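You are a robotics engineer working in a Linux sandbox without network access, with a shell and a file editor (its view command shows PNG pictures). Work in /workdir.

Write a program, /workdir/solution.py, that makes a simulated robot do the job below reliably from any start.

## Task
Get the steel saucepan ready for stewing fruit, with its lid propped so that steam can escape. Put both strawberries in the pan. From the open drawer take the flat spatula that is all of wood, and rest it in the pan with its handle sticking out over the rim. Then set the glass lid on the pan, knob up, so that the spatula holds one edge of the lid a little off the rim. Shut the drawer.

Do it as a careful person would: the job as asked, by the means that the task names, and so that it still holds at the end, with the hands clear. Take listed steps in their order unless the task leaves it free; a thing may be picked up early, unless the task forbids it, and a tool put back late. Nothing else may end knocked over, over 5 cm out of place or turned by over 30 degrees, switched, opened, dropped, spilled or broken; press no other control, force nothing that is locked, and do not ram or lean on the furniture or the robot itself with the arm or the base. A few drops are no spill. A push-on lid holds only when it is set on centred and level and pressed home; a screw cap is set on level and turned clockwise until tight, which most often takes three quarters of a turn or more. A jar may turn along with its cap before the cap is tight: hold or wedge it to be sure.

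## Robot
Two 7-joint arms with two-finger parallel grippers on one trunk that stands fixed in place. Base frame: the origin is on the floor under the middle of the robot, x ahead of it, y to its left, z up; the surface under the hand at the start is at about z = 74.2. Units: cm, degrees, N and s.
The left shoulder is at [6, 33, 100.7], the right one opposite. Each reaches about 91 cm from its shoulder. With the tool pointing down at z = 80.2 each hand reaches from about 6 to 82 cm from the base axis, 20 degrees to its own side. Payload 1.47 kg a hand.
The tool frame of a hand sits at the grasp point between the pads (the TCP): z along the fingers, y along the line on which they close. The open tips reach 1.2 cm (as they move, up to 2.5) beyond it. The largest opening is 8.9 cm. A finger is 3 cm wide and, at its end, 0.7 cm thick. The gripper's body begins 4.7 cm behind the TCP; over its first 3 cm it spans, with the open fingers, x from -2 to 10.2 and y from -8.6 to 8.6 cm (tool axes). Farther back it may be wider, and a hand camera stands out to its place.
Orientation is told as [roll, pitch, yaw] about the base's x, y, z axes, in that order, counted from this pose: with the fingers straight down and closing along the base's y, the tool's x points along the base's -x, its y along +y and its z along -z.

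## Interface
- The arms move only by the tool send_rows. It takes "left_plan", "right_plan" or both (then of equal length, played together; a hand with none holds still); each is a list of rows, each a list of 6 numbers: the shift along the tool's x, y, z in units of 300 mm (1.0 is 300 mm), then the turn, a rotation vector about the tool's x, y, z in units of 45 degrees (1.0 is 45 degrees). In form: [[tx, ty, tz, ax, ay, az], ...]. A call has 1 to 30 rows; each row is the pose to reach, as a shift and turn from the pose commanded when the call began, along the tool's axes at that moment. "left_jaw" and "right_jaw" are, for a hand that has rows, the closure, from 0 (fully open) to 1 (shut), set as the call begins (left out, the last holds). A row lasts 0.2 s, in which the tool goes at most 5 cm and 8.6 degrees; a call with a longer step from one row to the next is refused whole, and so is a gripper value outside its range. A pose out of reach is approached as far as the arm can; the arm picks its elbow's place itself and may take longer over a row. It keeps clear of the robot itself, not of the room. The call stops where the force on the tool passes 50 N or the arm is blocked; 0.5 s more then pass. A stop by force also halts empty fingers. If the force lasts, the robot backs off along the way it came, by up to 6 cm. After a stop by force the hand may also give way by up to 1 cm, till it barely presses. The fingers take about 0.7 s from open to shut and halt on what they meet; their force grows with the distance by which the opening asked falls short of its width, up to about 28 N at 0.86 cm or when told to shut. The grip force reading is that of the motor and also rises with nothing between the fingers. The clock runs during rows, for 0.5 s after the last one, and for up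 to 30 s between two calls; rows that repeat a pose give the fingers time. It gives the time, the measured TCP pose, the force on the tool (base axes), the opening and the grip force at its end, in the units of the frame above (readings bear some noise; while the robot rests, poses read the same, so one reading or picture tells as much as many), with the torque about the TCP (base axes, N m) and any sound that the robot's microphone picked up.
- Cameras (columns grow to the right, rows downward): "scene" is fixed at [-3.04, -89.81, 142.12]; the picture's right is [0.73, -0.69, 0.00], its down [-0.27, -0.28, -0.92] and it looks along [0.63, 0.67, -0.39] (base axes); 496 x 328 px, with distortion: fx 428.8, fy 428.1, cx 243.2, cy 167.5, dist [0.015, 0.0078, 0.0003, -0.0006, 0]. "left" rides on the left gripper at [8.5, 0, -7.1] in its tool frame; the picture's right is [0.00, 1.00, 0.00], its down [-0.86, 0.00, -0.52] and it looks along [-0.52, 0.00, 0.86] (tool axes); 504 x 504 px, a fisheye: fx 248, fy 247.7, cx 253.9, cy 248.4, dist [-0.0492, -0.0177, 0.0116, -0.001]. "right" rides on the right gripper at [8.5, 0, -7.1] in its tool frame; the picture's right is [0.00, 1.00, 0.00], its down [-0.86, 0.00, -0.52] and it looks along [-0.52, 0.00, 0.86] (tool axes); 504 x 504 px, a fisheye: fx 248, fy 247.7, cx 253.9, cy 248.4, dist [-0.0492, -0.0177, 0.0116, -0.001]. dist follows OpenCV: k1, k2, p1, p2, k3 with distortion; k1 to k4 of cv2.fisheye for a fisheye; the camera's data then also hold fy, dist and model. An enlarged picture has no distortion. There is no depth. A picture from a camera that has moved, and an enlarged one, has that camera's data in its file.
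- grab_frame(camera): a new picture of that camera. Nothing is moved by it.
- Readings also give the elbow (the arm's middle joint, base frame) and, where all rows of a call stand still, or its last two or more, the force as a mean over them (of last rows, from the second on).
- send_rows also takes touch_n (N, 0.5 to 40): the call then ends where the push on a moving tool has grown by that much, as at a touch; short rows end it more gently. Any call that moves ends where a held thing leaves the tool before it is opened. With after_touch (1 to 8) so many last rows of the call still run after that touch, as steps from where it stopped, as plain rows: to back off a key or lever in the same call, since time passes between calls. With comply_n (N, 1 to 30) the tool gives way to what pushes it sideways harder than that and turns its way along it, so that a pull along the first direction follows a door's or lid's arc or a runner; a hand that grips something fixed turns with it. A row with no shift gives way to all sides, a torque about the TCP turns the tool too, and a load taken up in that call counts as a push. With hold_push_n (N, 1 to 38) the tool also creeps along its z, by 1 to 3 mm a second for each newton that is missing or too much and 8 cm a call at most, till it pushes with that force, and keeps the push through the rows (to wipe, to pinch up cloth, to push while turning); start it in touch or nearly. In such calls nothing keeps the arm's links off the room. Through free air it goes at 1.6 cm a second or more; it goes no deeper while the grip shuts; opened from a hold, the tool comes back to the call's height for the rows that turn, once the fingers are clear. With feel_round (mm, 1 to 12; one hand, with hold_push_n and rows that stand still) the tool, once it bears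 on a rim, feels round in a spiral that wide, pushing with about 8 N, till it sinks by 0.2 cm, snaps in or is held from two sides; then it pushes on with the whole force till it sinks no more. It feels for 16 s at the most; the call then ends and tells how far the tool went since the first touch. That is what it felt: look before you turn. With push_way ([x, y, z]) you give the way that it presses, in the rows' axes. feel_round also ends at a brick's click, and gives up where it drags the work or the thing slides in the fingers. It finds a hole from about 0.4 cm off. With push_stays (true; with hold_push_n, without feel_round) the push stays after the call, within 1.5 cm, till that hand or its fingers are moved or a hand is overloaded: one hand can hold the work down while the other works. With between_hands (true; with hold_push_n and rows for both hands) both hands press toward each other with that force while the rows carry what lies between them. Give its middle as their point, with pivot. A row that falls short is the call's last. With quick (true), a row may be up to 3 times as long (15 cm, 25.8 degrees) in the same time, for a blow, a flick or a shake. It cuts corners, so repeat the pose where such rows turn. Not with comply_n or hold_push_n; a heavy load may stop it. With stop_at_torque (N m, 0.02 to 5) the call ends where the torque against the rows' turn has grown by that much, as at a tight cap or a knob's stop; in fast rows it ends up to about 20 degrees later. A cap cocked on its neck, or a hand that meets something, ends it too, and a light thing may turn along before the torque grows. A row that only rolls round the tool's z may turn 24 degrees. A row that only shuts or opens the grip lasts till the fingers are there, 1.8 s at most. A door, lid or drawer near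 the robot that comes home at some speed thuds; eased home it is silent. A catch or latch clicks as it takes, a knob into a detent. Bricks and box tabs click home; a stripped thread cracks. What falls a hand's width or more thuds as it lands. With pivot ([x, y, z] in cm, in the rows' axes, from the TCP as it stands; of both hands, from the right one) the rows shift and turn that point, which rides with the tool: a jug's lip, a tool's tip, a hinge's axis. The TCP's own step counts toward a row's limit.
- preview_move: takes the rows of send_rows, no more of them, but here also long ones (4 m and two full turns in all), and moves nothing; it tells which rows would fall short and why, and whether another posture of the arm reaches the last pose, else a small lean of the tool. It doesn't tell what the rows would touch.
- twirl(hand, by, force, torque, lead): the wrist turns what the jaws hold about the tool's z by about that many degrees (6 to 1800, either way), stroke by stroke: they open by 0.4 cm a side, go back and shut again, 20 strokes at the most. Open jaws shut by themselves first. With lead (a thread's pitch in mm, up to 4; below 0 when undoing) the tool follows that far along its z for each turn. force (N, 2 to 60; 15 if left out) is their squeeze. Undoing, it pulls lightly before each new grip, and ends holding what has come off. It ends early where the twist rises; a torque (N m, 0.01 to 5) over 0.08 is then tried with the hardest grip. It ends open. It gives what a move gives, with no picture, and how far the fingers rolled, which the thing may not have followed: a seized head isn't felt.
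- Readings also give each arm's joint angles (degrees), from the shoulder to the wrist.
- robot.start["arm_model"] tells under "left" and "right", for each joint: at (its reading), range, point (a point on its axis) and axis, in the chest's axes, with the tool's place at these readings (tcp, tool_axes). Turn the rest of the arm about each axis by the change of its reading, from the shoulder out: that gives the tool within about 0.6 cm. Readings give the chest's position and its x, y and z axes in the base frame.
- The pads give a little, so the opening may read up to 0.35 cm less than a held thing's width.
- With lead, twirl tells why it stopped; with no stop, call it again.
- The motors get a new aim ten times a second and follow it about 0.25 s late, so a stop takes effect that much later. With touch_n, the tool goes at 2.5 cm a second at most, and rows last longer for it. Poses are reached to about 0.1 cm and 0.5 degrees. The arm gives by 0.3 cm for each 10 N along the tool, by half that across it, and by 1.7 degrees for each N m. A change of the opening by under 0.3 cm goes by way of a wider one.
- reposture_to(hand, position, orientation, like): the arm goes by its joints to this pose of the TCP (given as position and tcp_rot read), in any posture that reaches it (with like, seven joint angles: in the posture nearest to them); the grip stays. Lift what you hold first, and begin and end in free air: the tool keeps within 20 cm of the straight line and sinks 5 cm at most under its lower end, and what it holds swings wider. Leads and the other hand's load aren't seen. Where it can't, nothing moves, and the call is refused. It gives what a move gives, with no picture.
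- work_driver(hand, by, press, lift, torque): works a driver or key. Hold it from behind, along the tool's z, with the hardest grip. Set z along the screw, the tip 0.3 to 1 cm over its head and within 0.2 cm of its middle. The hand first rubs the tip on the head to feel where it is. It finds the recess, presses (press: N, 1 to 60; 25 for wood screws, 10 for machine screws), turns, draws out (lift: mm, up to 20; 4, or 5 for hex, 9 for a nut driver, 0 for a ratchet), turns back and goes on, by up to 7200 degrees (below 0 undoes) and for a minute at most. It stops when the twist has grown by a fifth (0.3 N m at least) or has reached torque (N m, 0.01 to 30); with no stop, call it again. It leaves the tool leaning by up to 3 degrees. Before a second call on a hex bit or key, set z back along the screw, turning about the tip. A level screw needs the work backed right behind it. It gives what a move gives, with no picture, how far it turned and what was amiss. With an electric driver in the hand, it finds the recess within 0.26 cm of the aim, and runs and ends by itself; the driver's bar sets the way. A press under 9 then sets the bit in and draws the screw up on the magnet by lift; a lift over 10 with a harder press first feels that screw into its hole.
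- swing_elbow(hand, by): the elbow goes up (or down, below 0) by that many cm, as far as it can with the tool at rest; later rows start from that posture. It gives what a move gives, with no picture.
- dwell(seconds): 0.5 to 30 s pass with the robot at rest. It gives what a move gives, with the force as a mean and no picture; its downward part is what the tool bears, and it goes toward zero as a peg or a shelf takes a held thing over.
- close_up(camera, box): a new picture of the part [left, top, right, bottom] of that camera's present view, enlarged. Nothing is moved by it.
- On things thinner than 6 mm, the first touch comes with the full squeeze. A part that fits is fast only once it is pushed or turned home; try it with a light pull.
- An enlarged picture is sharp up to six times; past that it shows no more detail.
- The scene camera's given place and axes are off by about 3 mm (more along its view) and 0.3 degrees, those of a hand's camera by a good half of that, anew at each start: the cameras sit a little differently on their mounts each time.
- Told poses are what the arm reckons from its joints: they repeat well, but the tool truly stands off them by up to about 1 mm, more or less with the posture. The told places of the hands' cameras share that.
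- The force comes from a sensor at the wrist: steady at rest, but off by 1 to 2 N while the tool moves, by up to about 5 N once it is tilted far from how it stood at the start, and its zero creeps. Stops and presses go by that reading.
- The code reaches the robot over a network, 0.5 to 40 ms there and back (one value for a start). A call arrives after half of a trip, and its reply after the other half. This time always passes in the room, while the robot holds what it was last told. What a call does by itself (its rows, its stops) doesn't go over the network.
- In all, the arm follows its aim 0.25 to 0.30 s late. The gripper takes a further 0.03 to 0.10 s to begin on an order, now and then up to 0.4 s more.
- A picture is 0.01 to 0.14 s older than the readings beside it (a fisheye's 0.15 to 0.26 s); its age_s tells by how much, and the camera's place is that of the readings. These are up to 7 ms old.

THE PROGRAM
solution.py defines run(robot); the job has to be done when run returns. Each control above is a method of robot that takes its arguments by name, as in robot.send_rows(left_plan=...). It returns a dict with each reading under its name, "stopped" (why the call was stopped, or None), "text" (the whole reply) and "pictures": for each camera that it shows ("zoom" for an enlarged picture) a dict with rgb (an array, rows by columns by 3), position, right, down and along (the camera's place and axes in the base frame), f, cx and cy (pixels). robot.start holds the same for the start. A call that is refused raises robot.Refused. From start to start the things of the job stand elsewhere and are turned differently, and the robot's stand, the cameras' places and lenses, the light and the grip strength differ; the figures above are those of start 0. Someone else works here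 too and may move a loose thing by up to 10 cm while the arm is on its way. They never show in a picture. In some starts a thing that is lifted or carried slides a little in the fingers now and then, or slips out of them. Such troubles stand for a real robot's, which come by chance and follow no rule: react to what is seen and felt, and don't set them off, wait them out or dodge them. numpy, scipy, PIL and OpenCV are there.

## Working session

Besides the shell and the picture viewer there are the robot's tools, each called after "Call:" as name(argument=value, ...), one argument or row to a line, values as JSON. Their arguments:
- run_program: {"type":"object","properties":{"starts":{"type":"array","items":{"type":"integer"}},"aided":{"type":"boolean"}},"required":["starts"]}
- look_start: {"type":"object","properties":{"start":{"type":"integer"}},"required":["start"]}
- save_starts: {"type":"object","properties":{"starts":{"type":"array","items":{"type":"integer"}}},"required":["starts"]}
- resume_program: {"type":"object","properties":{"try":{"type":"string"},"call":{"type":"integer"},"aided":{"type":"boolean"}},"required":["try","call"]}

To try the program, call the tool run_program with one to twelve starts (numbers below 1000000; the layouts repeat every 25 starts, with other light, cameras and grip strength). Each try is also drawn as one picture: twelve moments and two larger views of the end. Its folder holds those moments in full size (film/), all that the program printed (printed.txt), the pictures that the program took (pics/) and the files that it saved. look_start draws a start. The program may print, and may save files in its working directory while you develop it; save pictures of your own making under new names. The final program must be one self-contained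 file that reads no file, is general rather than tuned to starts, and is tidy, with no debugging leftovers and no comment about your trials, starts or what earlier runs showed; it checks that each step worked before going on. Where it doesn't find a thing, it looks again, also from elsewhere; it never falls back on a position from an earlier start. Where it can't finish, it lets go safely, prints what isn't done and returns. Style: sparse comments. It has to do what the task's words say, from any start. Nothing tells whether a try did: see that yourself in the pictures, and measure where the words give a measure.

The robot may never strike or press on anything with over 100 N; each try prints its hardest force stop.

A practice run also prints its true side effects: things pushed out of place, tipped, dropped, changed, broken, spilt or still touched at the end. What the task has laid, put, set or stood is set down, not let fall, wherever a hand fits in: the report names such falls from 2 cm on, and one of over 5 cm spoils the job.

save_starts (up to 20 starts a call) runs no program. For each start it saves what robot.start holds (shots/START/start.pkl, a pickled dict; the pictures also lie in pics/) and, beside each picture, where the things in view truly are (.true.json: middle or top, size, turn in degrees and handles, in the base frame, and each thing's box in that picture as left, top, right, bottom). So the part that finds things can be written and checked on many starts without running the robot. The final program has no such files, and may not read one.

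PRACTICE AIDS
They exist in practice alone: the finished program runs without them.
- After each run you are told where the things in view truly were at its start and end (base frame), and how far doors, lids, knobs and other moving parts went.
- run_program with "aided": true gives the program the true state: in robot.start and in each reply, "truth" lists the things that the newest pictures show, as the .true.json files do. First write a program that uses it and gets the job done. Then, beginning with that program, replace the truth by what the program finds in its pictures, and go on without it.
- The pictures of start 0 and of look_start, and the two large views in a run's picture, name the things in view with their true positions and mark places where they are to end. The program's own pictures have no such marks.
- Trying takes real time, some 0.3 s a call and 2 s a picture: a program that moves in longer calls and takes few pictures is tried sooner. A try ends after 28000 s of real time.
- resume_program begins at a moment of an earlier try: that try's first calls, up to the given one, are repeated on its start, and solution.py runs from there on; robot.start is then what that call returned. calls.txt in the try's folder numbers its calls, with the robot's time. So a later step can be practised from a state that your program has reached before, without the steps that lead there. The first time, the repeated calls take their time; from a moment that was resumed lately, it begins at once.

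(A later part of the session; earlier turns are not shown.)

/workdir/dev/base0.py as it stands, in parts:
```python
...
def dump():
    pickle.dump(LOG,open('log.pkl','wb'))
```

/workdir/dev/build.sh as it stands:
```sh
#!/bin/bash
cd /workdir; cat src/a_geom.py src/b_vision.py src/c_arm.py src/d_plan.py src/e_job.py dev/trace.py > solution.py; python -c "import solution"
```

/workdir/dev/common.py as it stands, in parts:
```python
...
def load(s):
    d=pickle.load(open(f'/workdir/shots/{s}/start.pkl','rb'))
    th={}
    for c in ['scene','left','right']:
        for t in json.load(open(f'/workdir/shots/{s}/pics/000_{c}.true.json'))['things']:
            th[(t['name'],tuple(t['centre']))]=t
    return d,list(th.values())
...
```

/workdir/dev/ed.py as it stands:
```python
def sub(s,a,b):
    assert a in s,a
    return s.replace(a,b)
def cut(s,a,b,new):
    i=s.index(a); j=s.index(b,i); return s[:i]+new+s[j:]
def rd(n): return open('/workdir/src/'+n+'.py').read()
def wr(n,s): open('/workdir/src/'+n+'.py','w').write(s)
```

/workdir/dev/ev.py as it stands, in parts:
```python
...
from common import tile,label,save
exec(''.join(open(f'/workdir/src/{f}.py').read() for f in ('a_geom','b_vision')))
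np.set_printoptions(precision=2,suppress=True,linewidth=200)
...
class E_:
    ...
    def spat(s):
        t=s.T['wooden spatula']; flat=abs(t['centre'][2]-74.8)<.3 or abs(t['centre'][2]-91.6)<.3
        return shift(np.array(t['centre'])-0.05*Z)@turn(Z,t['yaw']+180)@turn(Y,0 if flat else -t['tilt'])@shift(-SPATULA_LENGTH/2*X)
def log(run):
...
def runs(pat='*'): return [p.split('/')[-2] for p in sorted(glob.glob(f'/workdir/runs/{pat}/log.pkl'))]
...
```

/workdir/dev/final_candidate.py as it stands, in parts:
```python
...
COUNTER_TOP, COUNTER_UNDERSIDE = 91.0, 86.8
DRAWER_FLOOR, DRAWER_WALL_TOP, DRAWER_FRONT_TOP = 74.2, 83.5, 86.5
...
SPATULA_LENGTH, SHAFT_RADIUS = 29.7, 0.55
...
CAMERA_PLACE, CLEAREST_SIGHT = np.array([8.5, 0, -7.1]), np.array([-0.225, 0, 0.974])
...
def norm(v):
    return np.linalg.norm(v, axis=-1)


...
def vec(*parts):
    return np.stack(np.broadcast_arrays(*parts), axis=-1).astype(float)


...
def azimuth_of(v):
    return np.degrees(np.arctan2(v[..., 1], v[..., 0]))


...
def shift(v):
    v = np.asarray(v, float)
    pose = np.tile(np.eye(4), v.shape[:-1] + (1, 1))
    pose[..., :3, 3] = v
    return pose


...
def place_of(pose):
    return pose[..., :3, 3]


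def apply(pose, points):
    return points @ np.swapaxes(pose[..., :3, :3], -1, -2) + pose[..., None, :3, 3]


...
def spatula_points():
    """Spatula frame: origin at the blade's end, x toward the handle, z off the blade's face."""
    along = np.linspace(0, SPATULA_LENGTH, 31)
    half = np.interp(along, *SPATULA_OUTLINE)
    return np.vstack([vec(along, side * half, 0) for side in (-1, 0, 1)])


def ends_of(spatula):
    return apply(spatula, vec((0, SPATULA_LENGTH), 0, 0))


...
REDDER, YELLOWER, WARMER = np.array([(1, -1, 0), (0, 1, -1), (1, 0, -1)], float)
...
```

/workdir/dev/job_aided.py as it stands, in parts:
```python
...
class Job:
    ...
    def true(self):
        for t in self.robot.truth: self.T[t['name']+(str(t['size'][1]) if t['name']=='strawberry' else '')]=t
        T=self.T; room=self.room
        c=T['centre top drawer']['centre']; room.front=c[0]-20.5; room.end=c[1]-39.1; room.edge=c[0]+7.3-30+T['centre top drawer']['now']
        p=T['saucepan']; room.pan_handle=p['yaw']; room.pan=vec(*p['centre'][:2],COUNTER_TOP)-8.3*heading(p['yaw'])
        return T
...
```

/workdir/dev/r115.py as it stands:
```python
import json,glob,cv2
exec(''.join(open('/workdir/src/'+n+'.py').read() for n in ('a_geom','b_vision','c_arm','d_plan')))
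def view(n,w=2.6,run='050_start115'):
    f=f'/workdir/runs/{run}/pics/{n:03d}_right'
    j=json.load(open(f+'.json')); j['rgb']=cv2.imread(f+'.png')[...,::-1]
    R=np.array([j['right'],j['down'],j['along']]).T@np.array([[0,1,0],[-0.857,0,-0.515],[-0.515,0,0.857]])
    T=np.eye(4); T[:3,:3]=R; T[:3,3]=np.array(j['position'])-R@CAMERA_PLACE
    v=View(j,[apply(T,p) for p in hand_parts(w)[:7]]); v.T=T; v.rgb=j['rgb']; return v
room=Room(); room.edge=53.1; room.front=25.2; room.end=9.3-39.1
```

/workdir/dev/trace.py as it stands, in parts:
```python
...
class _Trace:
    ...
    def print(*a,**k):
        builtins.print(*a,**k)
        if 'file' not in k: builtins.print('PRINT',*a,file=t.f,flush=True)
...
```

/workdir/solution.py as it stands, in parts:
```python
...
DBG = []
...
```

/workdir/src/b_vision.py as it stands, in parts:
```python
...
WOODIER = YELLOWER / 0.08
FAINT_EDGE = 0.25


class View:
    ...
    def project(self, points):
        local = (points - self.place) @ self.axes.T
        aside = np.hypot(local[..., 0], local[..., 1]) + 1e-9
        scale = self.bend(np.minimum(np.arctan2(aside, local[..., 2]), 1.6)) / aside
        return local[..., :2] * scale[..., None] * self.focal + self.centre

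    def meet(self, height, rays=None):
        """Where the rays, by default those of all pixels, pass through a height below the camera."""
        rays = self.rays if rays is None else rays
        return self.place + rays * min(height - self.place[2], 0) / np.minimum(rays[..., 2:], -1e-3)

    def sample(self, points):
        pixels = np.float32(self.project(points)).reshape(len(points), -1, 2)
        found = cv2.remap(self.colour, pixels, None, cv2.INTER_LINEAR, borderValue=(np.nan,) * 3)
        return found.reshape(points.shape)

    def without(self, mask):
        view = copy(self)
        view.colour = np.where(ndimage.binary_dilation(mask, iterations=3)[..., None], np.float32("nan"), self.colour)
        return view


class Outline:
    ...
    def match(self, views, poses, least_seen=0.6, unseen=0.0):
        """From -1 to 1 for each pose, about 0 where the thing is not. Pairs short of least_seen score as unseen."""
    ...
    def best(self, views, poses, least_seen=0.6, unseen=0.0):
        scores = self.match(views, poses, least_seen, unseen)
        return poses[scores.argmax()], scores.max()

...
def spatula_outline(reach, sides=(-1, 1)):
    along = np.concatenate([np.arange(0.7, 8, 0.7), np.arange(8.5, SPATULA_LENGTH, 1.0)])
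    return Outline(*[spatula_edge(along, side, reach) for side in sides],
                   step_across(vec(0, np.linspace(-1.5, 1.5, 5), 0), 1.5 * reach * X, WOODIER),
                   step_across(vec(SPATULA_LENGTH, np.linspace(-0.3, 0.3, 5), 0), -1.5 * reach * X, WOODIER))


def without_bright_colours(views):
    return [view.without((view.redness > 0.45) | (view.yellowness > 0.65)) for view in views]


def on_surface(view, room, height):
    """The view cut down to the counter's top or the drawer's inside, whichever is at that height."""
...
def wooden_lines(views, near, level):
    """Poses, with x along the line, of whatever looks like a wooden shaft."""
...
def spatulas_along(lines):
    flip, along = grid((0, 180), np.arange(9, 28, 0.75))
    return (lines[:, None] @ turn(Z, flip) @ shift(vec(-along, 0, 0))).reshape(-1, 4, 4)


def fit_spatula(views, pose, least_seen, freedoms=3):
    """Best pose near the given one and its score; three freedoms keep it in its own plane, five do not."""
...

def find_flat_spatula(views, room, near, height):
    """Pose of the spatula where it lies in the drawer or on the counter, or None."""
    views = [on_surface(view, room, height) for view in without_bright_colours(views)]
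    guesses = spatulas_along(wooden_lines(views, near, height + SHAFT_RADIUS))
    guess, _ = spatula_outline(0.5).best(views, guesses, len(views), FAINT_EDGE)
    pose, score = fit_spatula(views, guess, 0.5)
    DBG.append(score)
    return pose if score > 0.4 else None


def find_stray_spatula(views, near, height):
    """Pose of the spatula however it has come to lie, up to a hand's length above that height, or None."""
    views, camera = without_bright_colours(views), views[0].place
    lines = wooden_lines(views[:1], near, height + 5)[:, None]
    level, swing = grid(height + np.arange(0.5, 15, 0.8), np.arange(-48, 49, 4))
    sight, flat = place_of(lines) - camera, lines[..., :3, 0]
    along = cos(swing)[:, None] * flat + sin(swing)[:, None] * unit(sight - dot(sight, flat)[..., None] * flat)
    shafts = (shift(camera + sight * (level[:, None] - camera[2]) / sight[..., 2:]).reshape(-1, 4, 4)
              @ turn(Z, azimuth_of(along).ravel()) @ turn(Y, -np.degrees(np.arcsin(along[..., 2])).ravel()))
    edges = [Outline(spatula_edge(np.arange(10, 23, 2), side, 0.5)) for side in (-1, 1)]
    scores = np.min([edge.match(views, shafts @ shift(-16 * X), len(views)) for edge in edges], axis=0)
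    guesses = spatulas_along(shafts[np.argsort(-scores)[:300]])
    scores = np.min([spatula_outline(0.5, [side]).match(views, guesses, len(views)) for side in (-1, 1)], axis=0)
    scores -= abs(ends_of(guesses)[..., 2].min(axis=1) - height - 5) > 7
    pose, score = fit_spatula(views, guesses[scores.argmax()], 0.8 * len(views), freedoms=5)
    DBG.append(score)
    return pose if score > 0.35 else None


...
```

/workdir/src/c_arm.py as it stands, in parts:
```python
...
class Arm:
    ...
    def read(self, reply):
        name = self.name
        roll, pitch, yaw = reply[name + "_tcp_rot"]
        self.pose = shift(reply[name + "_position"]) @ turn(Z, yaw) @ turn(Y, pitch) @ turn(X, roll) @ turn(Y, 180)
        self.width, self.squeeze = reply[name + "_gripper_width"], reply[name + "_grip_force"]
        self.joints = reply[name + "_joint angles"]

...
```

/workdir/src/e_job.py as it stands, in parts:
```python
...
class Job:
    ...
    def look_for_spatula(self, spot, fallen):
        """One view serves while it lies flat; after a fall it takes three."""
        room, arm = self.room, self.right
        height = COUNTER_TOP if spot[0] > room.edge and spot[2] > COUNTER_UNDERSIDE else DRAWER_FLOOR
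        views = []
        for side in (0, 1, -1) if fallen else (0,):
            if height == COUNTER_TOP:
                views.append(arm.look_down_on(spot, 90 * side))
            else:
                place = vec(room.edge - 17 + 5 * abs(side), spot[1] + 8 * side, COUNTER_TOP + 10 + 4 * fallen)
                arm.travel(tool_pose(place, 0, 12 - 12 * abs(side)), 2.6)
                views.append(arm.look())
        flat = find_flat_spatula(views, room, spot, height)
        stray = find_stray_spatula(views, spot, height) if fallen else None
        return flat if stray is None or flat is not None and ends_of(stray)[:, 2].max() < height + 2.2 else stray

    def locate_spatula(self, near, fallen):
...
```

```bash
cd /workdir; python - <<'E'
exec(open('/workdir/dev/r115.py').read())
sh=lambda p: None if p is None else (np.round(place_of(p@shift(14.85*X)),2).tolist(), round(float(azimuth_of(p[:3,0])),1))
for a in (187,198,214,229,244,259,274,280,295,310,325,340,361):
    DBG.clear(); s=find_flat_spatula([view(a)],room,vec(44,-17,91),DRAWER_FLOOR); print(a,sh(s),np.round(DBG,2))
E
cat > dev/flip5.py <<'E'
exec(open('/workdir/dev/ev.py').read())
from multiprocessing import Pool
def f(r):
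    o=[]
    try: L=log(r)
    except Exception: return o
    for e in L:
        if 'look_for_spatula' in e.who and 'wooden spatula' in e.T and e.room.front is not None:
            sp=e.spat()
            h=COUNTER_TOP if 'look_down_on' in e.who else DRAWER_FLOOR
            near=vec(e.room.edge-9,e.pose[1,3],91) if h<80 else e.view.meet(95,e.pose[:3,:3]@CLEAREST_SIGHT)
            DBG.clear(); p=find_flat_spatula([e.view],e.room,near,h); sc=DBG[-1]
            err=-1 if p is None else norm(ends_of(p)-ends_of(sp)).max()
            # without the true spatula
            m=np.zeros((504,504),np.uint8); cv2.fillConvexPoly(m,cv2.convexHull(np.int32(e.view.project(apply(sp,spatula_points())))),1)
            DBG.clear(); q=find_flat_spatula([e.view.without(m>0)],e.room,near,h)
            o.append((r,e.n,h,bool(abs(sp[2,2])>0.999 and abs(sp[2,3]-h)<2),round(float(sc),2),round(float(err),1),round(float(DBG[-1]),2)))
    return o
if __name__=='__main__':
    R=sum(Pool(2).map(f,runs('0[2-5]*')),[])
    for h in (DRAWER_FLOOR,COUNTER_TOP):
        S=[x for x in R if x[2]==h and x[3]]
        print(h,len(S),'score',np.percentile([x[4] for x in S],[0,2,10,50]),'err',np.percentile([x[5] for x in S],[0,50,95,100]),'false',np.percentile([x[6] for x in R if x[2]==h],[50,90,99,100]))
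        print([x for x in S if x[5]<0 or x[5]>2])
    print([x for x in R if x[6]>0.36])
E
time python dev/flip5.py
```

```text
187 ([44.75, -20.88, 74.75], 6.0) [0.58]
198 ([45.05, -17.48, 74.75], 7.3) [0.56]
214 ([45.1, -17.37, 74.75], 7.1) [0.55]
229 ([45.12, -17.41, 74.75], 7.2) [0.55]
244 ([45.14, -17.39, 74.75], 7.2) [0.55]
259 ([45.13, -17.4, 74.75], 7.1) [0.55]
274 ([45.13, -17.4, 74.75], 7.2) [0.55]
280 ([45.2, -17.38, 74.75], 7.2) [0.55]
295 ([45.15, -17.41, 74.75], 7.2) [0.55]
310 ([45.13, -17.42, 74.75], 7.3) [0.55]
325 ([45.08, -17.42, 74.75], 7.2) [0.55]
340 ([45.21, -17.39, 74.75], 7.2) [0.55]
361 None [0.37]
74.2 231 score [0.   0.32 0.54 0.59] err [-1.   0.3  0.6 14. ] false [0.43 0.48 0.52 0.52]
[('021_start17', 99, 74.2, True, 0.44, 14.0, 0.44), ('021_start17', 162, 74.2, True, 0.0, -1.0, 0.0), ('021_start17', 167, 74.2, True, 0.34, -1.0, 0.34), ('021_start17', 232, 74.2, True, 0.27, -1.0, 0.27), ('021_start17', 234, 74.2, True, 0.26, -1.0, 0.26), ('021_start17', 304, 74.2, True, 0.3, -1.0, 0.3), ('021_start17', 306, 74.2, True, 0.08, -1.0, 0.08)]
91.0 70 score [0.   0.57 0.63 0.66] err [-1.    0.3   0.95 38.5 ] false [0.28 0.35 0.43 0.43]
[('022_start6', 137, 91.0, True, 0.0, -1.0, 0.0), ('044_start81', 350, 91.0, True, 0.65, 38.5, 0.32)]
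[('021_start1', 91, 74.2, True, 0.6, 0.1, 0.45), ('021_start17', 99, 74.2, True, 0.44, 14.0, 0.44), ('021_start17', 160, 74.2, True, 0.54, 0.9, 0.42), ('021_start17', 171, 74.2, True, 0.6, 0.3, 0.43), ('021_start17', 237, 74.2, True, 0.54, 0.5, 0.43), ('021_start17', 243, 74.2, True, 0.54, 0.3, 0.46), ('021_start17', 309, 74.2, True, 0.53, 1.1, 0.41), ('021_start17', 315, 74.2, True, 0.59, 0.6, 0.49), ('021_start17', 318, 74.2, True, 0.6, 0.5, 0.48), ('021_start2', 102, 74.2, True, 0.6, 0.4, 0.46), ('022_start0', 93, 74.2, True, 0.59, 0.4, 0.46), ('022_start0', 112, 74.2, True, 0.59, 0.1, 0.44), ('022_start0', 123, 74.2, True, 0.59, 0.4, 0.44), ('022_start0', 140, 91.0, True, 0.66, 0.4, 0.37), ('022_start10', 91, 74.2, True, 0.61, 0.1, 0.43), ('022_start10', 102, 74.2, True, 0.61, 0.5, 0.4), ('022_start11', 96, 74.2, True, 0.6, 0.6, 0.44), ('022_start12', 95, 74.2, True, 0.51, 0.6, 0.45), ('022_start12', 104, 74.2, True, 0.61, 0.4, 0.38), ('022_start12', 115, 74.2, True, 0.61, 0.4, 0.44), ('022_start17', 96, 74.2, True, 0.59, 0.4, 0.43), ('022_start17', 139, 74.2, True, 0.59, 0.4, 0.37), ('022_start17', 150, 74.2, True, 0.62, 0.4, 0.38), ('022_start17', 223, 74.2, True, 0.6, 0.3, 0.43), ('022_start3', 87, 74.2, True, 0.6, 0.3, 0.45), ('022_start4', 97, 74.2, True, 0.6, 0.1, 0.45), ('022_start4', 106, 74.2, True, 0.6, 0.2, 0.38), ('022_start5', 89, 74.2, True, 0.6, 0.4, 0.42), ('022_start5', 98, 74.2, True, 0.6, 0.2, 0.43), ('022_start6', 94, 74.2, True, 0.61, 0.4, 0.45), ('022_start7', 92, 74.2, True, 0.61, 0.1, 0.42), ('022_start8', 85, 74.2, True, 0.6, 0.3, 0.41), ('022_start9', 124, 74.2, True, 0.56, 0.2, 0.45), ('023_start10', 95, 74.2, True, 0.6, 1.1, 0.37), ('023_start13', 190, 74.2, True, 0.51, 0.4, 0.46), ('023_start13', 199, 74.2, True, 0.61, 0.3, 0.38), ('023_start14',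 99, 74.2, True, 0.57, 0.8, 0.45), ('023_start14', 110, 74.2, True, 0.57, 0.1, 0.46), ('023_start15', 99, 74.2, True, 0.57, 0.2, 0.41), ('023_start16', 109, 74.2, True, 0.57, 0.7, 0.38), ('023_start16', 118, 74.2, True, 0.58, 0.2, 0.38), ('023_start17', 101, 74.2, True, 0.58, 0.6, 0.44), ('023_start18', 156, 74.2, True, 0.51, 0.4, 0.39), ('023_start18', 162, 74.2, True, 0.56, 0.3, 0.38), ('023_start18', 168, 74.2, True, 0.54, 0.2, 0.39), ('023_start18', 178, 74.2, True, 0.56, 0.2, 0.39), ('023_start18', 189, 74.2, True, 0.58, 0.2, 0.4), ('023_start19', 92, 74.2, True, 0.61, 0.5, 0.43), ('023_start20', 105, 74.2, True, 0.61, 0.6, 0.43), ('023_start20', 116, 74.2, True, 0.56, 0.8, 0.45), ('023_start20', 120, 74.2, True, 0.59, 0.5, 0.44), ('023_start20', 124, 74.2, True, 0.58, 0.5, 0.43), ('023_start20', 128, 74.2, True, 0.59, 0.5, 0.43), ('023_start20', 132, 74.2, True, 0.59, 0.5, 0.44), ('023_start21', 169, 74.2, True, 0.59, 0.3, 0.44), ('023_start21', 180, 74.2, True, 0.59, 0.5, 0.42), ('023_start21', 200, 74.2, True, 0.6, 0.5, 0.43), ('023_start21', 203, 74.2, True, 0.59, 0.3, 0.5), ('023_start21', 206, 74.2, True, 0.59, 0.2, 0.47), ('023_start9', 130, 74.2, True, 0.56, 0.1, 0.46), ('023_start9', 141, 74.2, True, 0.56, 0.2, 0.47), ('024_start20', 95, 74.2, True, 0.61, 0.6, 0.41), ('024_start9', 210, 74.2, True, 0.56, 0.2, 0.45), ('024_start9', 221, 74.2, True, 0.55, 0.1, 0.46), ('025_start10', 98, 74.2, True, 0.61, 0.1, 0.4), ('025_start10', 117, 74.2, True, 0.59, 0.3, 0.43), ('025_start10', 120, 74.2, True, 0.59, 0.1, 0.52), ('025_start10', 123, 74.2, True, 0.55, 0.3, 0.45), ('025_start13', 177, 74.2, True, 0.52, 0.4, 0.46), ('025_start13', 186, 74.2, True, 0.6, 0.2, 0.38), ('025_start13', 203, 91.0, True, 0.64, 0.5, 0.38), ('025_start14', 93, 74.2, True, 0.57, 0.9, 0.43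), ('025_start15', 104, 74.2, True, 0.57, 0.2, 0.44), ('025_start16', 102, 74.2, True, 0.57, 0.6, 0.44), ('025_start16', 111, 74.2, True, 0.6, 0.3, 0.43), ('025_start17', 103, 74.2, True, 0.58, 0.6, 0.43), ('025_start18', 109, 74.2, True, 0.55, 0.4, 0.47), ('025_start21', 169, 74.2, True, 0.59, 0.3, 0.43), ('025_start21', 180, 74.2, True, 0.6, 0.4, 0.41), ('025_start22', 106, 74.2, True, 0.61, 0.4, 0.44), ('025_start24', 90, 74.2, True, 0.59, 0.4, 0.43), ('025_start24', 99, 74.2, True, 0.6, 0.3, 0.37), ('025_start24', 109, 74.2, True, 0.58, 0.4, 0.41), ('025_start24', 118, 74.2, True, 0.58, 0.1, 0.38), ('025_start24', 161, 91.0, True, 0.66, 0.1, 0.43), ('025_start24', 164, 91.0, True, 0.56, 0.5, 0.43), ('025_start9', 135, 74.2, True, 0.55, 0.3, 0.45), ('026_start25', 98, 74.2, True, 0.59, 0.6, 0.42), ('026_start26', 104, 74.2, True, 0.58, 0.2, 0.4), ('026_start27', 102, 74.2, True, 0.6, 0.3, 0.42), ('026_start28', 101, 74.2, True, 0.62, 0.5, 0.47), ('026_start28', 112, 74.2, True, 0.56, 0.4, 0.44), ('026_start28', 121, 74.2, True, 0.62, 0.3, 0.38), ('026_start29', 94, 74.2, True, 0.59, 0.4, 0.42), ('026_start29', 103, 74.2, True, 0.6, 0.4, 0.38), ('026_start30', 90, 74.2, True, 0.56, 0.3, 0.42), ('026_start30', 98, 74.2, True, 0.52, 0.5, 0.4), ('026_start31', 161, 74.2, True, 0.6, 0.2, 0.43), ('026_start31', 172, 74.2, True, 0.59, 0.3, 0.38), ('026_start32', 96, 74.2, True, 0.61, 0.2, 0.37), ('026_start33', 104, 74.2, True, 0.59, 0.5, 0.46), ('026_start33', 115, 74.2, True, 0.57, 0.2, 0.47), ('026_start33', 136, 74.2, True, 0.56, 0.4, 0.48), ('026_start33', 139, 74.2, True, 0.53, 0.5, 0.52), ('026_start33', 142, 74.2, True, 0.58, 0.5, 0.51), ('026_start33', 162, 74.2, True, 0.61, 0.6, 0.48), ('026_start33', 165, 74.2, True, 0.58, 0.6, 0.49), ('026_start33', 168, 74.2, True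, 0.63, 0.3, 0.51), ('026_start33', 176, 74.2, True, 0.61, 0.3, 0.48), ('026_start33', 179, 74.2, True, 0.56, 0.4, 0.51), ('026_start33', 182, 74.2, True, 0.64, 0.4, 0.51), ('026_start33', 190, 74.2, True, 0.6, 0.4, 0.47), ('026_start33', 193, 74.2, True, 0.57, 0.6, 0.48), ('026_start33', 196, 74.2, True, 0.63, 0.3, 0.51), ('026_start33', 207, 74.2, True, 0.6, 0.2, 0.46), ('026_start33', 210, 74.2, True, 0.57, 0.3, 0.51), ('026_start33', 213, 74.2, True, 0.63, 0.3, 0.51), ('026_start36', 100, 74.2, True, 0.6, 0.2, 0.43), ('026_start37', 141, 74.2, True, 0.51, 0.3, 0.44), ('026_start37', 150, 74.2, True, 0.6, 0.3, 0.39), ('026_start37', 161, 74.2, True, 0.6, 0.3, 0.45), ('026_start37', 172, 74.2, True, 0.59, 0.4, 0.42), ('026_start48', 130, 74.2, True, 0.58, 0.4, 0.45), ('026_start48', 139, 74.2, True, 0.58, 0.4, 0.39), ('036_start34', 158, 74.2, True, 0.6, 0.3, 0.45), ('036_start35', 118, 74.2, True, 0.59, 0.1, 0.45), ('036_start38', 219, 74.2, True, 0.56, 0.4, 0.45), ('036_start38', 229, 74.2, True, 0.6, 0.3, 0.39), ('036_start39', 120, 74.2, True, 0.55, 0.3, 0.46), ('036_start39', 145, 74.2, True, 0.58, 0.2, 0.45), ('036_start39', 149, 74.2, True, 0.57, 0.3, 0.51), ('036_start39', 153, 74.2, True, 0.56, 0.5, 0.48), ('036_start39', 167, 74.2, True, 0.55, 0.4, 0.44), ('036_start39', 171, 74.2, True, 0.54, 0.6, 0.52), ('036_start39', 175, 74.2, True, 0.6, 0.5, 0.48), ('036_start39', 185, 74.2, True, 0.56, 0.1, 0.37), ('036_start39', 189, 74.2, True, 0.54, 0.6, 0.52), ('036_start39', 193, 74.2, True, 0.57, 0.4, 0.46), ('036_start40', 131, 74.2, True, 0.57, 0.3, 0.45), ('036_start41', 115, 74.2, True, 0.59, 0.1, 0.44), ('036_start41', 125, 74.2, True, 0.62, 0.2, 0.37), ('036_start42', 123, 74.2, True, 0.59, 0.1, 0.41), ('036_start43', 139, 74.2, True, 0.58, 0.4, 0.43), ('036_start44',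 124, 74.2, True, 0.59, 0.2, 0.37), ('036_start46', 216, 74.2, True, 0.6, 0.2, 0.46), ('036_start56', 163, 74.2, True, 0.61, 0.2, 0.44), ('036_start58', 120, 74.2, True, 0.61, 0.3, 0.37), ('042_start45', 123, 74.2, True, 0.61, 0.2, 0.38), ('042_start47', 120, 74.2, True, 0.6, 0.5, 0.45), ('042_start49', 116, 74.2, True, 0.59, 0.3, 0.46), ('042_start49', 125, 74.2, True, 0.59, 0.4, 0.38), ('042_start49', 157, 74.2, True, 0.6, 0.2, 0.5), ('042_start49', 161, 74.2, True, 0.63, 0.1, 0.44), ('042_start49', 171, 74.2, True, 0.62, 0.3, 0.37), ('042_start49', 175, 74.2, True, 0.59, 0.4, 0.52), ('042_start49', 179, 74.2, True, 0.64, 0.2, 0.47), ('042_start49', 234, 91.0, True, 0.62, 0.3, 0.37), ('042_start50', 122, 74.2, True, 0.61, 0.3, 0.43), ('042_start50', 150, 74.2, True, 0.6, 0.4, 0.44), ('042_start50', 154, 74.2, True, 0.61, 0.3, 0.51), ('042_start50', 158, 74.2, True, 0.62, 0.3, 0.47), ('042_start51', 124, 74.2, True, 0.6, 0.4, 0.43), ('042_start52', 112, 74.2, True, 0.59, 0.1, 0.44), ('042_start53', 114, 74.2, True, 0.62, 0.1, 0.46), ('042_start54', 118, 74.2, True, 0.6, 0.1, 0.41), ('042_start54', 128, 74.2, True, 0.61, 0.3, 0.37), ('042_start55', 119, 74.2, True, 0.61, 0.5, 0.41), ('042_start55', 129, 74.2, True, 0.59, 0.6, 0.43), ('042_start57', 117, 74.2, True, 0.6, 0.3, 0.44), ('042_start62', 115, 74.2, True, 0.52, 0.6, 0.45), ('042_start62', 125, 74.2, True, 0.59, 0.3, 0.37), ('042_start64', 135, 74.2, True, 0.57, 0.3, 0.42), ('044_start68', 170, 74.2, True, 0.57, 0.1, 0.43), ('044_start68', 180, 74.2, True, 0.58, 0.2, 0.37), ('044_start68', 194, 74.2, True, 0.57, 0.1, 0.45), ('044_start68', 214, 74.2, True, 0.56, 0.2, 0.39), ('044_start68', 224, 74.2, True, 0.57, 0.1, 0.41), ('044_start68', 236, 74.2, True, 0.54, 0.1, 0.47), ('044_start68', 242, 74.2, True, 0.57,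 0.1, 0.44), ('044_start68', 252, 74.2, True, 0.57, 0.2, 0.43), ('044_start68', 262, 74.2, True, 0.57, 0.3, 0.44), ('044_start68', 272, 74.2, True, 0.57, 0.1, 0.42), ('044_start68', 292, 74.2, True, 0.56, 0.2, 0.42), ('044_start68', 308, 74.2, True, 0.56, 0.3, 0.42), ('044_start81', 219, 74.2, True, 0.59, 0.6, 0.43), ('044_start81', 246, 74.2, True, 0.57, 0.7, 0.42), ('044_start81', 250, 74.2, True, 0.58, 0.3, 0.5), ('044_start81', 254, 74.2, True, 0.59, 0.3, 0.46), ('044_start81', 266, 74.2, True, 0.58, 0.6, 0.41), ('044_start81', 270, 74.2, True, 0.58, 0.5, 0.5), ('044_start81', 274, 74.2, True, 0.6, 0.5, 0.47), ('044_start81', 284, 74.2, True, 0.58, 0.6, 0.43), ('044_start81', 288, 74.2, True, 0.58, 0.4, 0.49), ('044_start81', 292, 74.2, True, 0.61, 0.5, 0.48), ('045_start12', 26, 74.2, True, 0.53, 0.5, 0.44), ('045_start12', 37, 74.2, True, 0.6, 0.4, 0.41), ('045_start23', 36, 74.2, True, 0.6, 0.3, 0.43), ('046_start70', 166, 74.2, True, 0.61, 0.3, 0.42), ('046_start72', 158, 74.2, True, 0.6, 0.2, 0.41), ('046_start74', 157, 74.2, True, 0.59, 0.2, 0.45), ('046_start74', 167, 74.2, True, 0.6, 0.3, 0.39), ('046_start75', 163, 74.2, True, 0.59, 0.3, 0.43), ('046_start76', 158, 74.2, True, 0.61, 0.1, 0.46), ('046_start77', 159, 74.2, True, 0.61, 0.3, 0.42), ('046_start78', 162, 74.2, True, 0.59, 0.3, 0.45), ('046_start79', 144, 74.2, True, 0.59, 0.4, 0.37), ('046_start79', 154, 74.2, True, 0.59, 0.3, 0.38), ('046_start80', 147, 74.2, True, 0.59, 0.3, 0.45), ('046_start80', 157, 74.2, True, 0.59, 0.1, 0.45), ('046_start82', 160, 74.2, True, 0.62, 0.3, 0.45), ('046_start83', 138, 74.2, True, 0.59, 0.4, 0.37), ('046_start93', 148, 74.2, True, 0.59, 0.1, 0.45), ('046_start93', 158, 74.2, True, 0.57, 0.2, 0.38), ('046_start93', 168, 74.2, True, 0.59, 0.3, 0.45), ('051_start115',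 156, 74.2, True, 0.58, 0.5, 0.42), ('051_start115', 165, 74.2, True, 0.59, 0.4, 0.38), ('051_start115', 175, 74.2, True, 0.57, 0.3, 0.38)]
real	1m12.917s
user	2m18.003s
sys	0m3.543s
```

```bash
cd /workdir; cat > dev/flip6.py <<'E'
exec(open('/workdir/dev/ev.py').read())
from multiprocessing import Pool
def fit(V,room,near,h):
    views=[on_surface(v,room,h) for v in without_bright_colours(V)]
    G=spatulas_along(wooden_lines(views,near,h+SHAFT_RADIUS))
    p,s=fit_spatula(views,spatula_outline(0.5).best(views,G,len(views),FAINT_EDGE)[0],0.5)
    P=p[None]; n=len(views)
    axis=apply(p,vec(np.arange(1,27,0.5),0,0))
    col=np.concatenate([v.sample(axis[None])[0] for v in views])@YELLOWER
    col=col[np.isfinite(col)]
    spread=np.median(col)-np.percentile(col,4) if len(col) else 9
    return p,[s,spatula_outline(0.25).match(views,P,0.5)[0],spatula_outline(0.5).match(views,P,n,0.25)[0],spatula_outline(0.25).match(views,P,n,0.25)[0],-spread]
def f(r):
    o=[]
    try: L=log(r)
    except Exception: return o
    L=[e for e in L if e.cam=='right']; i=0
    while i<len(L):
        e=L[i]
        if not('look_for_spatula' in e.who and 'wooden spatula' in e.T and e.room.front is not None): i+=1; continue
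        grp=L[i:i+3] if i+2<len(L) and all(x.who==e.who and x.n-e.n<12 for x in L[i:i+3]) else [e]
        i+=len(grp)
        sp=grp[-1].spat()
        h=COUNTER_TOP if 'look_down_on' in e.who else DRAWER_FLOOR
        near=vec(e.room.edge-9,e.pose[1,3],91) if h<80 else e.view.meet(95,e.pose[:3,:3]@CLEAREST_SIGHT)
        p,a=fit([x.view for x in grp],e.room,near,h)
        W=[]
        for x in grp:
            m=np.zeros((504,504),np.uint8); cv2.fillConvexPoly(m,cv2.convexHull(np.int32(x.view.project(apply(sp,spatula_points())))),1); W.append(x.view.without(m>0))
        q,b=fit(W,e.room,near,h)
        o.append((r,e.n,h,len(grp),bool(abs(sp[2,2])>0.999 and norm(ends_of(p)-ends_of(sp)).max()<2),a,b))
    return o
if __name__=='__main__':
    R=sum(Pool(2).map(f,runs('0[2-5]*')),[]); pickle.dump(R,open('/tmp/f6.pkl','wb'))
    for h in (DRAWER_FLOOR,COUNTER_TOP):
      for n in (1,3):
        T=np.array([x[5] for x in R if x[2]==h and x[3]==n and x[4]]); F=np.array([x[6] for x in R if x[2]==h and x[3]==n])
        print(h,n,len(T),len(F))
        if len(T):
          for k in range(5): print('   ',k,'true',np.percentile(T[:,k],[0,3,50]),'false',np.percentile(F[:,k],[50,90,97,100]))
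E
time python dev/flip6.py 2>&1 | tail -30
```

```text
74.2 1 172 174
    0 true [0.51 0.52 0.59] false [0.43 0.46 0.47 0.49]
    1 true [0.43 0.46 0.57] false [0.33 0.36 0.39 0.4 ]
    2 true [0.39 0.4  0.5 ] false [0.36 0.37 0.38 0.4 ]
    3 true [0.35 0.37 0.48] false [0.3  0.32 0.33 0.35]
    4 true [-0.07 -0.04 -0.02] false [-0.67 -0.11 -0.1  -0.01]
74.2 3 17 17
    0 true [0.51 0.53 0.59] false [0.46 0.51 0.52 0.52]
    1 true [0.42 0.42 0.53] false [0.36 0.39 0.42 0.43]
    2 true [0.42 0.42 0.5 ] false [0.36 0.38 0.38 0.38]
    3 true [0.38 0.38 0.44] false [0.3  0.32 0.33 0.34]
    4 true [-0.07 -0.07 -0.02] false [-0.64 -0.63 -0.63 -0.62]
91.0 1 54 55
    0 true [0.59 0.63 0.66] false [0.28 0.34 0.36 0.38]
    1 true [0.56 0.58 0.61] false [0.21 0.27 0.31 0.34]
    2 true [0.5  0.52 0.57] false [0.28 0.31 0.32 0.32]
    3 true [0.47 0.49 0.53] false [0.25 0.27 0.29 0.3 ]
    4 true [-0.08 -0.07 -0.02] false [-0.17 -0.04 -0.02 -0.01]
91.0 3 5 5
    0 true [0.59 0.59 0.62] false [0.   0.34 0.35 0.35]
    1 true [0.53 0.53 0.54] false [0.   0.29 0.29 0.29]
    2 true [0.49 0.49 0.54] false [0.25 0.31 0.31 0.31]
    3 true [0.42 0.43 0.49] false [0.25 0.27 0.27 0.27]
    4 true [-0.3  -0.28 -0.04] false [-9.   -0.18 -0.18 -0.18]
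real	1m7.549s
user	2m5.654s
sys	0m3.520s
```

```bash
cd /workdir; python - <<'E'
import pickle,numpy as np
R=pickle.load(open('/tmp/f6.pkl','rb'))
F=np.array([x[6] for x in R]); F=F[F[:,4]>-0.4]; print(len(F),np.round(np.sort(F[:,1])[-8:],2))
exec(open('/workdir/dev/ed.py').read())
s=rd('b_vision')
s=cut(s,'def find_flat_spatula','def find_stray_spatula','''def is_all_wood(views, pose):
    """False for a utensil with a wooden handle and a head of something else."""
    spine = apply(pose[None], vec(np.arange(1, SPATULA_LENGTH - 3, 0.5), 0, 0))
    tint = np.hstack([view.sample(spine)[0] @ YELLOWER for view in views])
    tint = tint[np.isfinite(tint)]
    return len(tint) > 0 and np.median(tint) - np.percentile(tint, 4) < 0.45


def find_flat_spatula(views, room, near, height):
    """Pose of the spatula where it lies in the drawer or on the counter, or None."""
    views = [on_surface(view, room, height) for view in without_bright_colours(views)]
    guesses = spatulas_along(wooden_lines(views, near, height + SHAFT_RADIUS))
    guess, _ = spatula_outline(0.5).best(views, guesses, len(views), unseen=FAINT_EDGE)
    pose, _ = fit_spatula(views, guess, 0.5)
    score = spatula_outline(0.25).match(views, pose[None], 0.5)[0]
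    DBG.append(score)
    return pose if score > 0.37 and is_all_wood(views, pose) else None


''')
wr('b_vision',s)
E
cat > dev/flip7.py <<'E'
exec(open('/workdir/dev/ev.py').read())
from multiprocessing import Pool
def spread(views,pose):
    if pose is None: return -1
    views=without_bright_colours(views)
    spine = apply(pose[None], vec(np.arange(1, SPATULA_LENGTH - 3, 0.5), 0, 0))
    tint = np.hstack([view.sample(spine)[0] @ YELLOWER for view in views]); tint = tint[np.isfinite(tint)]
    return np.median(tint) - np.percentile(tint, 4)
def f(r):
    o=[]
    try: L=log(r)
    except Exception: return o
    L=[e for e in L if e.cam=='right']; i=0
    while i<len(L):
        e=L[i]
        if not('look_for_spatula' in e.who and 'wooden spatula' in e.T and e.room.front is not None): i+=1; continue
        grp=L[i:i+3] if i+2<len(L) and all(x.who==e.who and x.n-e.n<12 for x in L[i:i+3]) else [e]
        i+=len(grp)
        if len(grp)<3: continue
        sp=grp[-1].spat()
        h=COUNTER_TOP if 'look_down_on' in e.who else DRAWER_FLOOR
        near=vec(e.room.edge-9,e.pose[1,3],91) if h<80 else e.view.meet(95,e.pose[:3,:3]@CLEAREST_SIGHT)
        V=[x.view for x in grp]; W=[]
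        for x in grp:
            m=np.zeros((504,504),np.uint8); cv2.fillConvexPoly(m,cv2.convexHull(np.int32(x.view.project(apply(sp,spatula_points())))),1); W.append(x.view.without(m>0))
        row=[]
        for U in (V,W):
            p=find_stray_spatula(U,near,h); a=DBG[-1]; q=find_flat_spatula(U,e.room,near,h); b=DBG[-1]
            er=lambda p:-1 if p is None else norm(place_of(p@shift(14.85*X))-place_of(sp@shift(14.85*X)))
            row+=[a,er(p),spread(U,p),b,er(q)]
        o.append('%s %d %d tilt%2d '%(r,e.n,h,grp[-1].T['wooden spatula'].get('tilt',0))+'stray %.2f e%.1f s%.2f flat %.2f e%.1f | %.2f e%.1f s%.2f flat %.2f e%.1f'%tuple(row))
    return o
if __name__=='__main__':
    print('\n'.join(sum(Pool(2).map(f,runs('0[2-5]*')),[])))
E
time python dev/flip7.py 2>&1 | tail -30
```

```text
92 [0.33 0.33 0.33 0.33 0.33 0.34 0.35 0.37]
023_start20 120 74 tilt 0 stray 0.42 e20.4 s0.11 flat 0.58 e0.5 | 0.42 e20.4 s0.11 flat 0.33 e-1.0
023_start21 200 74 tilt20 stray 0.50 e0.8 s0.12 flat 0.47 e0.1 | 0.33 e-1.0 s-1.00 flat 0.30 e-1.0
025_start10 117 74 tilt 0 stray 0.52 e0.5 s0.13 flat 0.54 e0.1 | 0.34 e-1.0 s-1.00 flat 0.36 e-1.0
025_start24 158 91 tilt180 stray 0.61 e0.2 s0.08 flat 0.55 e0.0 | 0.31 e-1.0 s-1.00 flat 0.29 e-1.0
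026_start31 218 91 tilt 0 stray 0.57 e0.4 s0.02 flat 0.54 e0.1 | 0.23 e-1.0 s-1.00 flat 0.00 e-1.0
026_start33 136 74 tilt 0 stray 0.46 e0.7 s0.15 flat 0.53 e0.4 | 0.36 e10.9 s0.12 flat 0.41 e-1.0
026_start33 162 74 tilt20 stray 0.48 e2.5 s0.14 flat 0.42 e0.3 | 0.33 e-1.0 s-1.00 flat 0.31 e-1.0
026_start33 176 74 tilt20 stray 0.48 e1.0 s0.16 flat 0.43 e0.1 | 0.34 e-1.0 s-1.00 flat 0.34 e-1.0
026_start33 190 74 tilt20 stray 0.49 e0.8 s0.16 flat 0.51 e0.4 | 0.34 e-1.0 s-1.00 flat 0.38 e-1.0
026_start33 207 74 tilt20 stray 0.49 e0.2 s0.15 flat 0.54 e0.2 | 0.36 e9.2 s0.13 flat 0.43 e-1.0
036_start39 145 74 tilt 0 stray 0.49 e0.2 s0.03 flat 0.51 e0.3 | 0.33 e-1.0 s-1.00 flat 0.38 e-1.0
036_start39 167 74 tilt 0 stray 0.34 e-1.0 s-1.00 flat 0.51 e0.3 | 0.34 e-1.0 s-1.00 flat 0.37 e-1.0
036_start39 185 74 tilt20 stray 0.46 e0.2 s0.16 flat 0.49 e0.1 | 0.34 e-1.0 s-1.00 flat 0.38 e-1.0
042_start49 153 74 tilt160 stray 0.54 e0.8 s0.15 flat 0.58 e0.2 | 0.46 e35.0 s0.08 flat 0.36 e-1.0
042_start49 171 74 tilt180 stray 0.53 e0.9 s0.15 flat 0.57 e0.1 | 0.32 e-1.0 s-1.00 flat 0.36 e-1.0
042_start49 226 91 tilt160 stray 0.62 e0.2 s0.02 flat 0.59 e0.2 | 0.29 e-1.0 s-1.00 flat 0.29 e-1.0
042_start50 150 74 tilt 0 stray 0.51 e0.7 s0.13 flat 0.57 e0.2 | 0.34 e-1.0 s-1.00 flat 0.35 e-1.0
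044_start81 246 74 tilt 0 stray 0.45 e0.8 s0.16 flat 0.53 e0.3 | 0.34 e-1.0 s-1.00 flat 0.33 e-1.0
044_start81 266 74 tilt 0 stray 0.34 e-1.0 s-1.00 flat 0.55 e0.4 | 0.34 e-1.0 s-1.00 flat 0.33 e-1.0
044_start81 284 74 tilt 0 stray 0.43 e1.1 s0.16 flat 0.53 e0.4 | 0.33 e-1.0 s-1.00 flat 0.33 e-1.0
044_start81 342 91 tilt 0 stray 0.59 e0.8 s0.30 flat 0.53 e0.8 | 0.30 e-1.0 s-1.00 flat 0.00 e-1.0
044_start81 381 91 tilt 0 stray 0.62 e0.7 s0.03 flat 0.54 e1.0 | 0.23 e-1.0 s-1.00 flat 0.00 e-1.0
real	0m43.446s
user	1m11.578s
sys	0m1.518s
```

```bash
cd /workdir; python - <<'E'
import pickle,numpy as np
R=pickle.load(open('/tmp/f6.pkl','rb'))
F=np.array([x[6] for x in R]); print(np.histogram(-F[F[:,1]>0.33,4],[0,.2,.4,.45,.5,.55,.6,.7,10])[0])
exec(open('/workdir/dev/ed.py').read())
s=rd('b_vision')
s=sub(s,'np.percentile(tint, 4) < 0.45','np.percentile(tint, 4) < 0.5')
s=sub(s,'score > 0.37 and is_all_wood','score > 0.35 and is_all_wood')
s=sub(s,'''freedoms=5)
    DBG.append(score)
    return pose if score > 0.35 else None''','''freedoms=5)
    DBG.append(score)
    return pose if score > 0.38 and is_all_wood(views, pose) else None''')
s=sub(s,'FAINT_EDGE = 0.25\n','FAINT_EDGE = 0.25    # what a hidden edge counts for, so that hiding the blade is neither a gain nor a loss\n')
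wr('b_vision',s)
s=rd('e_job')
s=sub(s,'''        return flat if stray is None or flat is not None and ends_of(stray)[:, 2].max() < height + 2.2 else stray
''','''        if flat is None or stray is None:
            return stray if flat is None else flat
        raised = ends_of(stray)[:, 2].max() > height + 2.2 and norm(ends_of(stray) - ends_of(flat)).max() < 9
        return stray if raised else flat
''')
wr('e_job',s)
E
dev/build.sh; grep -l '"wooden spatula"' shots/*/pics/*.true.json | wc -l; python - <<'E'
import sys; sys.path.insert(0,'/workdir/dev')
import glob,json,os
out={}
for s in sorted(int(d) for d in os.listdir('/workdir/shots') if d.isdigit()):
    for f in glob.glob(f'/workdir/shots/{s}/pics/*.true.json'):
        for t in json.load(open(f))['things']:
            if t['name']=='wooden spatula': out[s]=(t['centre'][0],t['yaw'])
print([(s,v) for s,v in out.items() if abs(v[1])>90])
E
```

```text
[ 6  0  0  0  0  0 81  4]
120
[(14, (50.6, -178.0)), (15, (44.7, -174.0)), (23, (58.6, -173.0)), (39, (50.6, -178.0))]
```

```bash
cd /workdir; python - <<'E'
exec(open('/workdir/dev/ed.py').read())
s=rd('e_job')
s=sub(s,'''        raised = ends_of(stray)[:, 2].max() > height + 2.2 and norm(ends_of(stray) - ends_of(flat)).max() < 9
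        return stray if raised else flat
''','''        same_thing = norm((ends_of(stray) - ends_of(flat)).mean(axis=0)) < 12
        return stray if same_thing and ends_of(stray)[:, 2].max() > height + 2.2 else flat
''')
wr('e_job',s)
E
dev/build.sh
```

```text
(no output)
```

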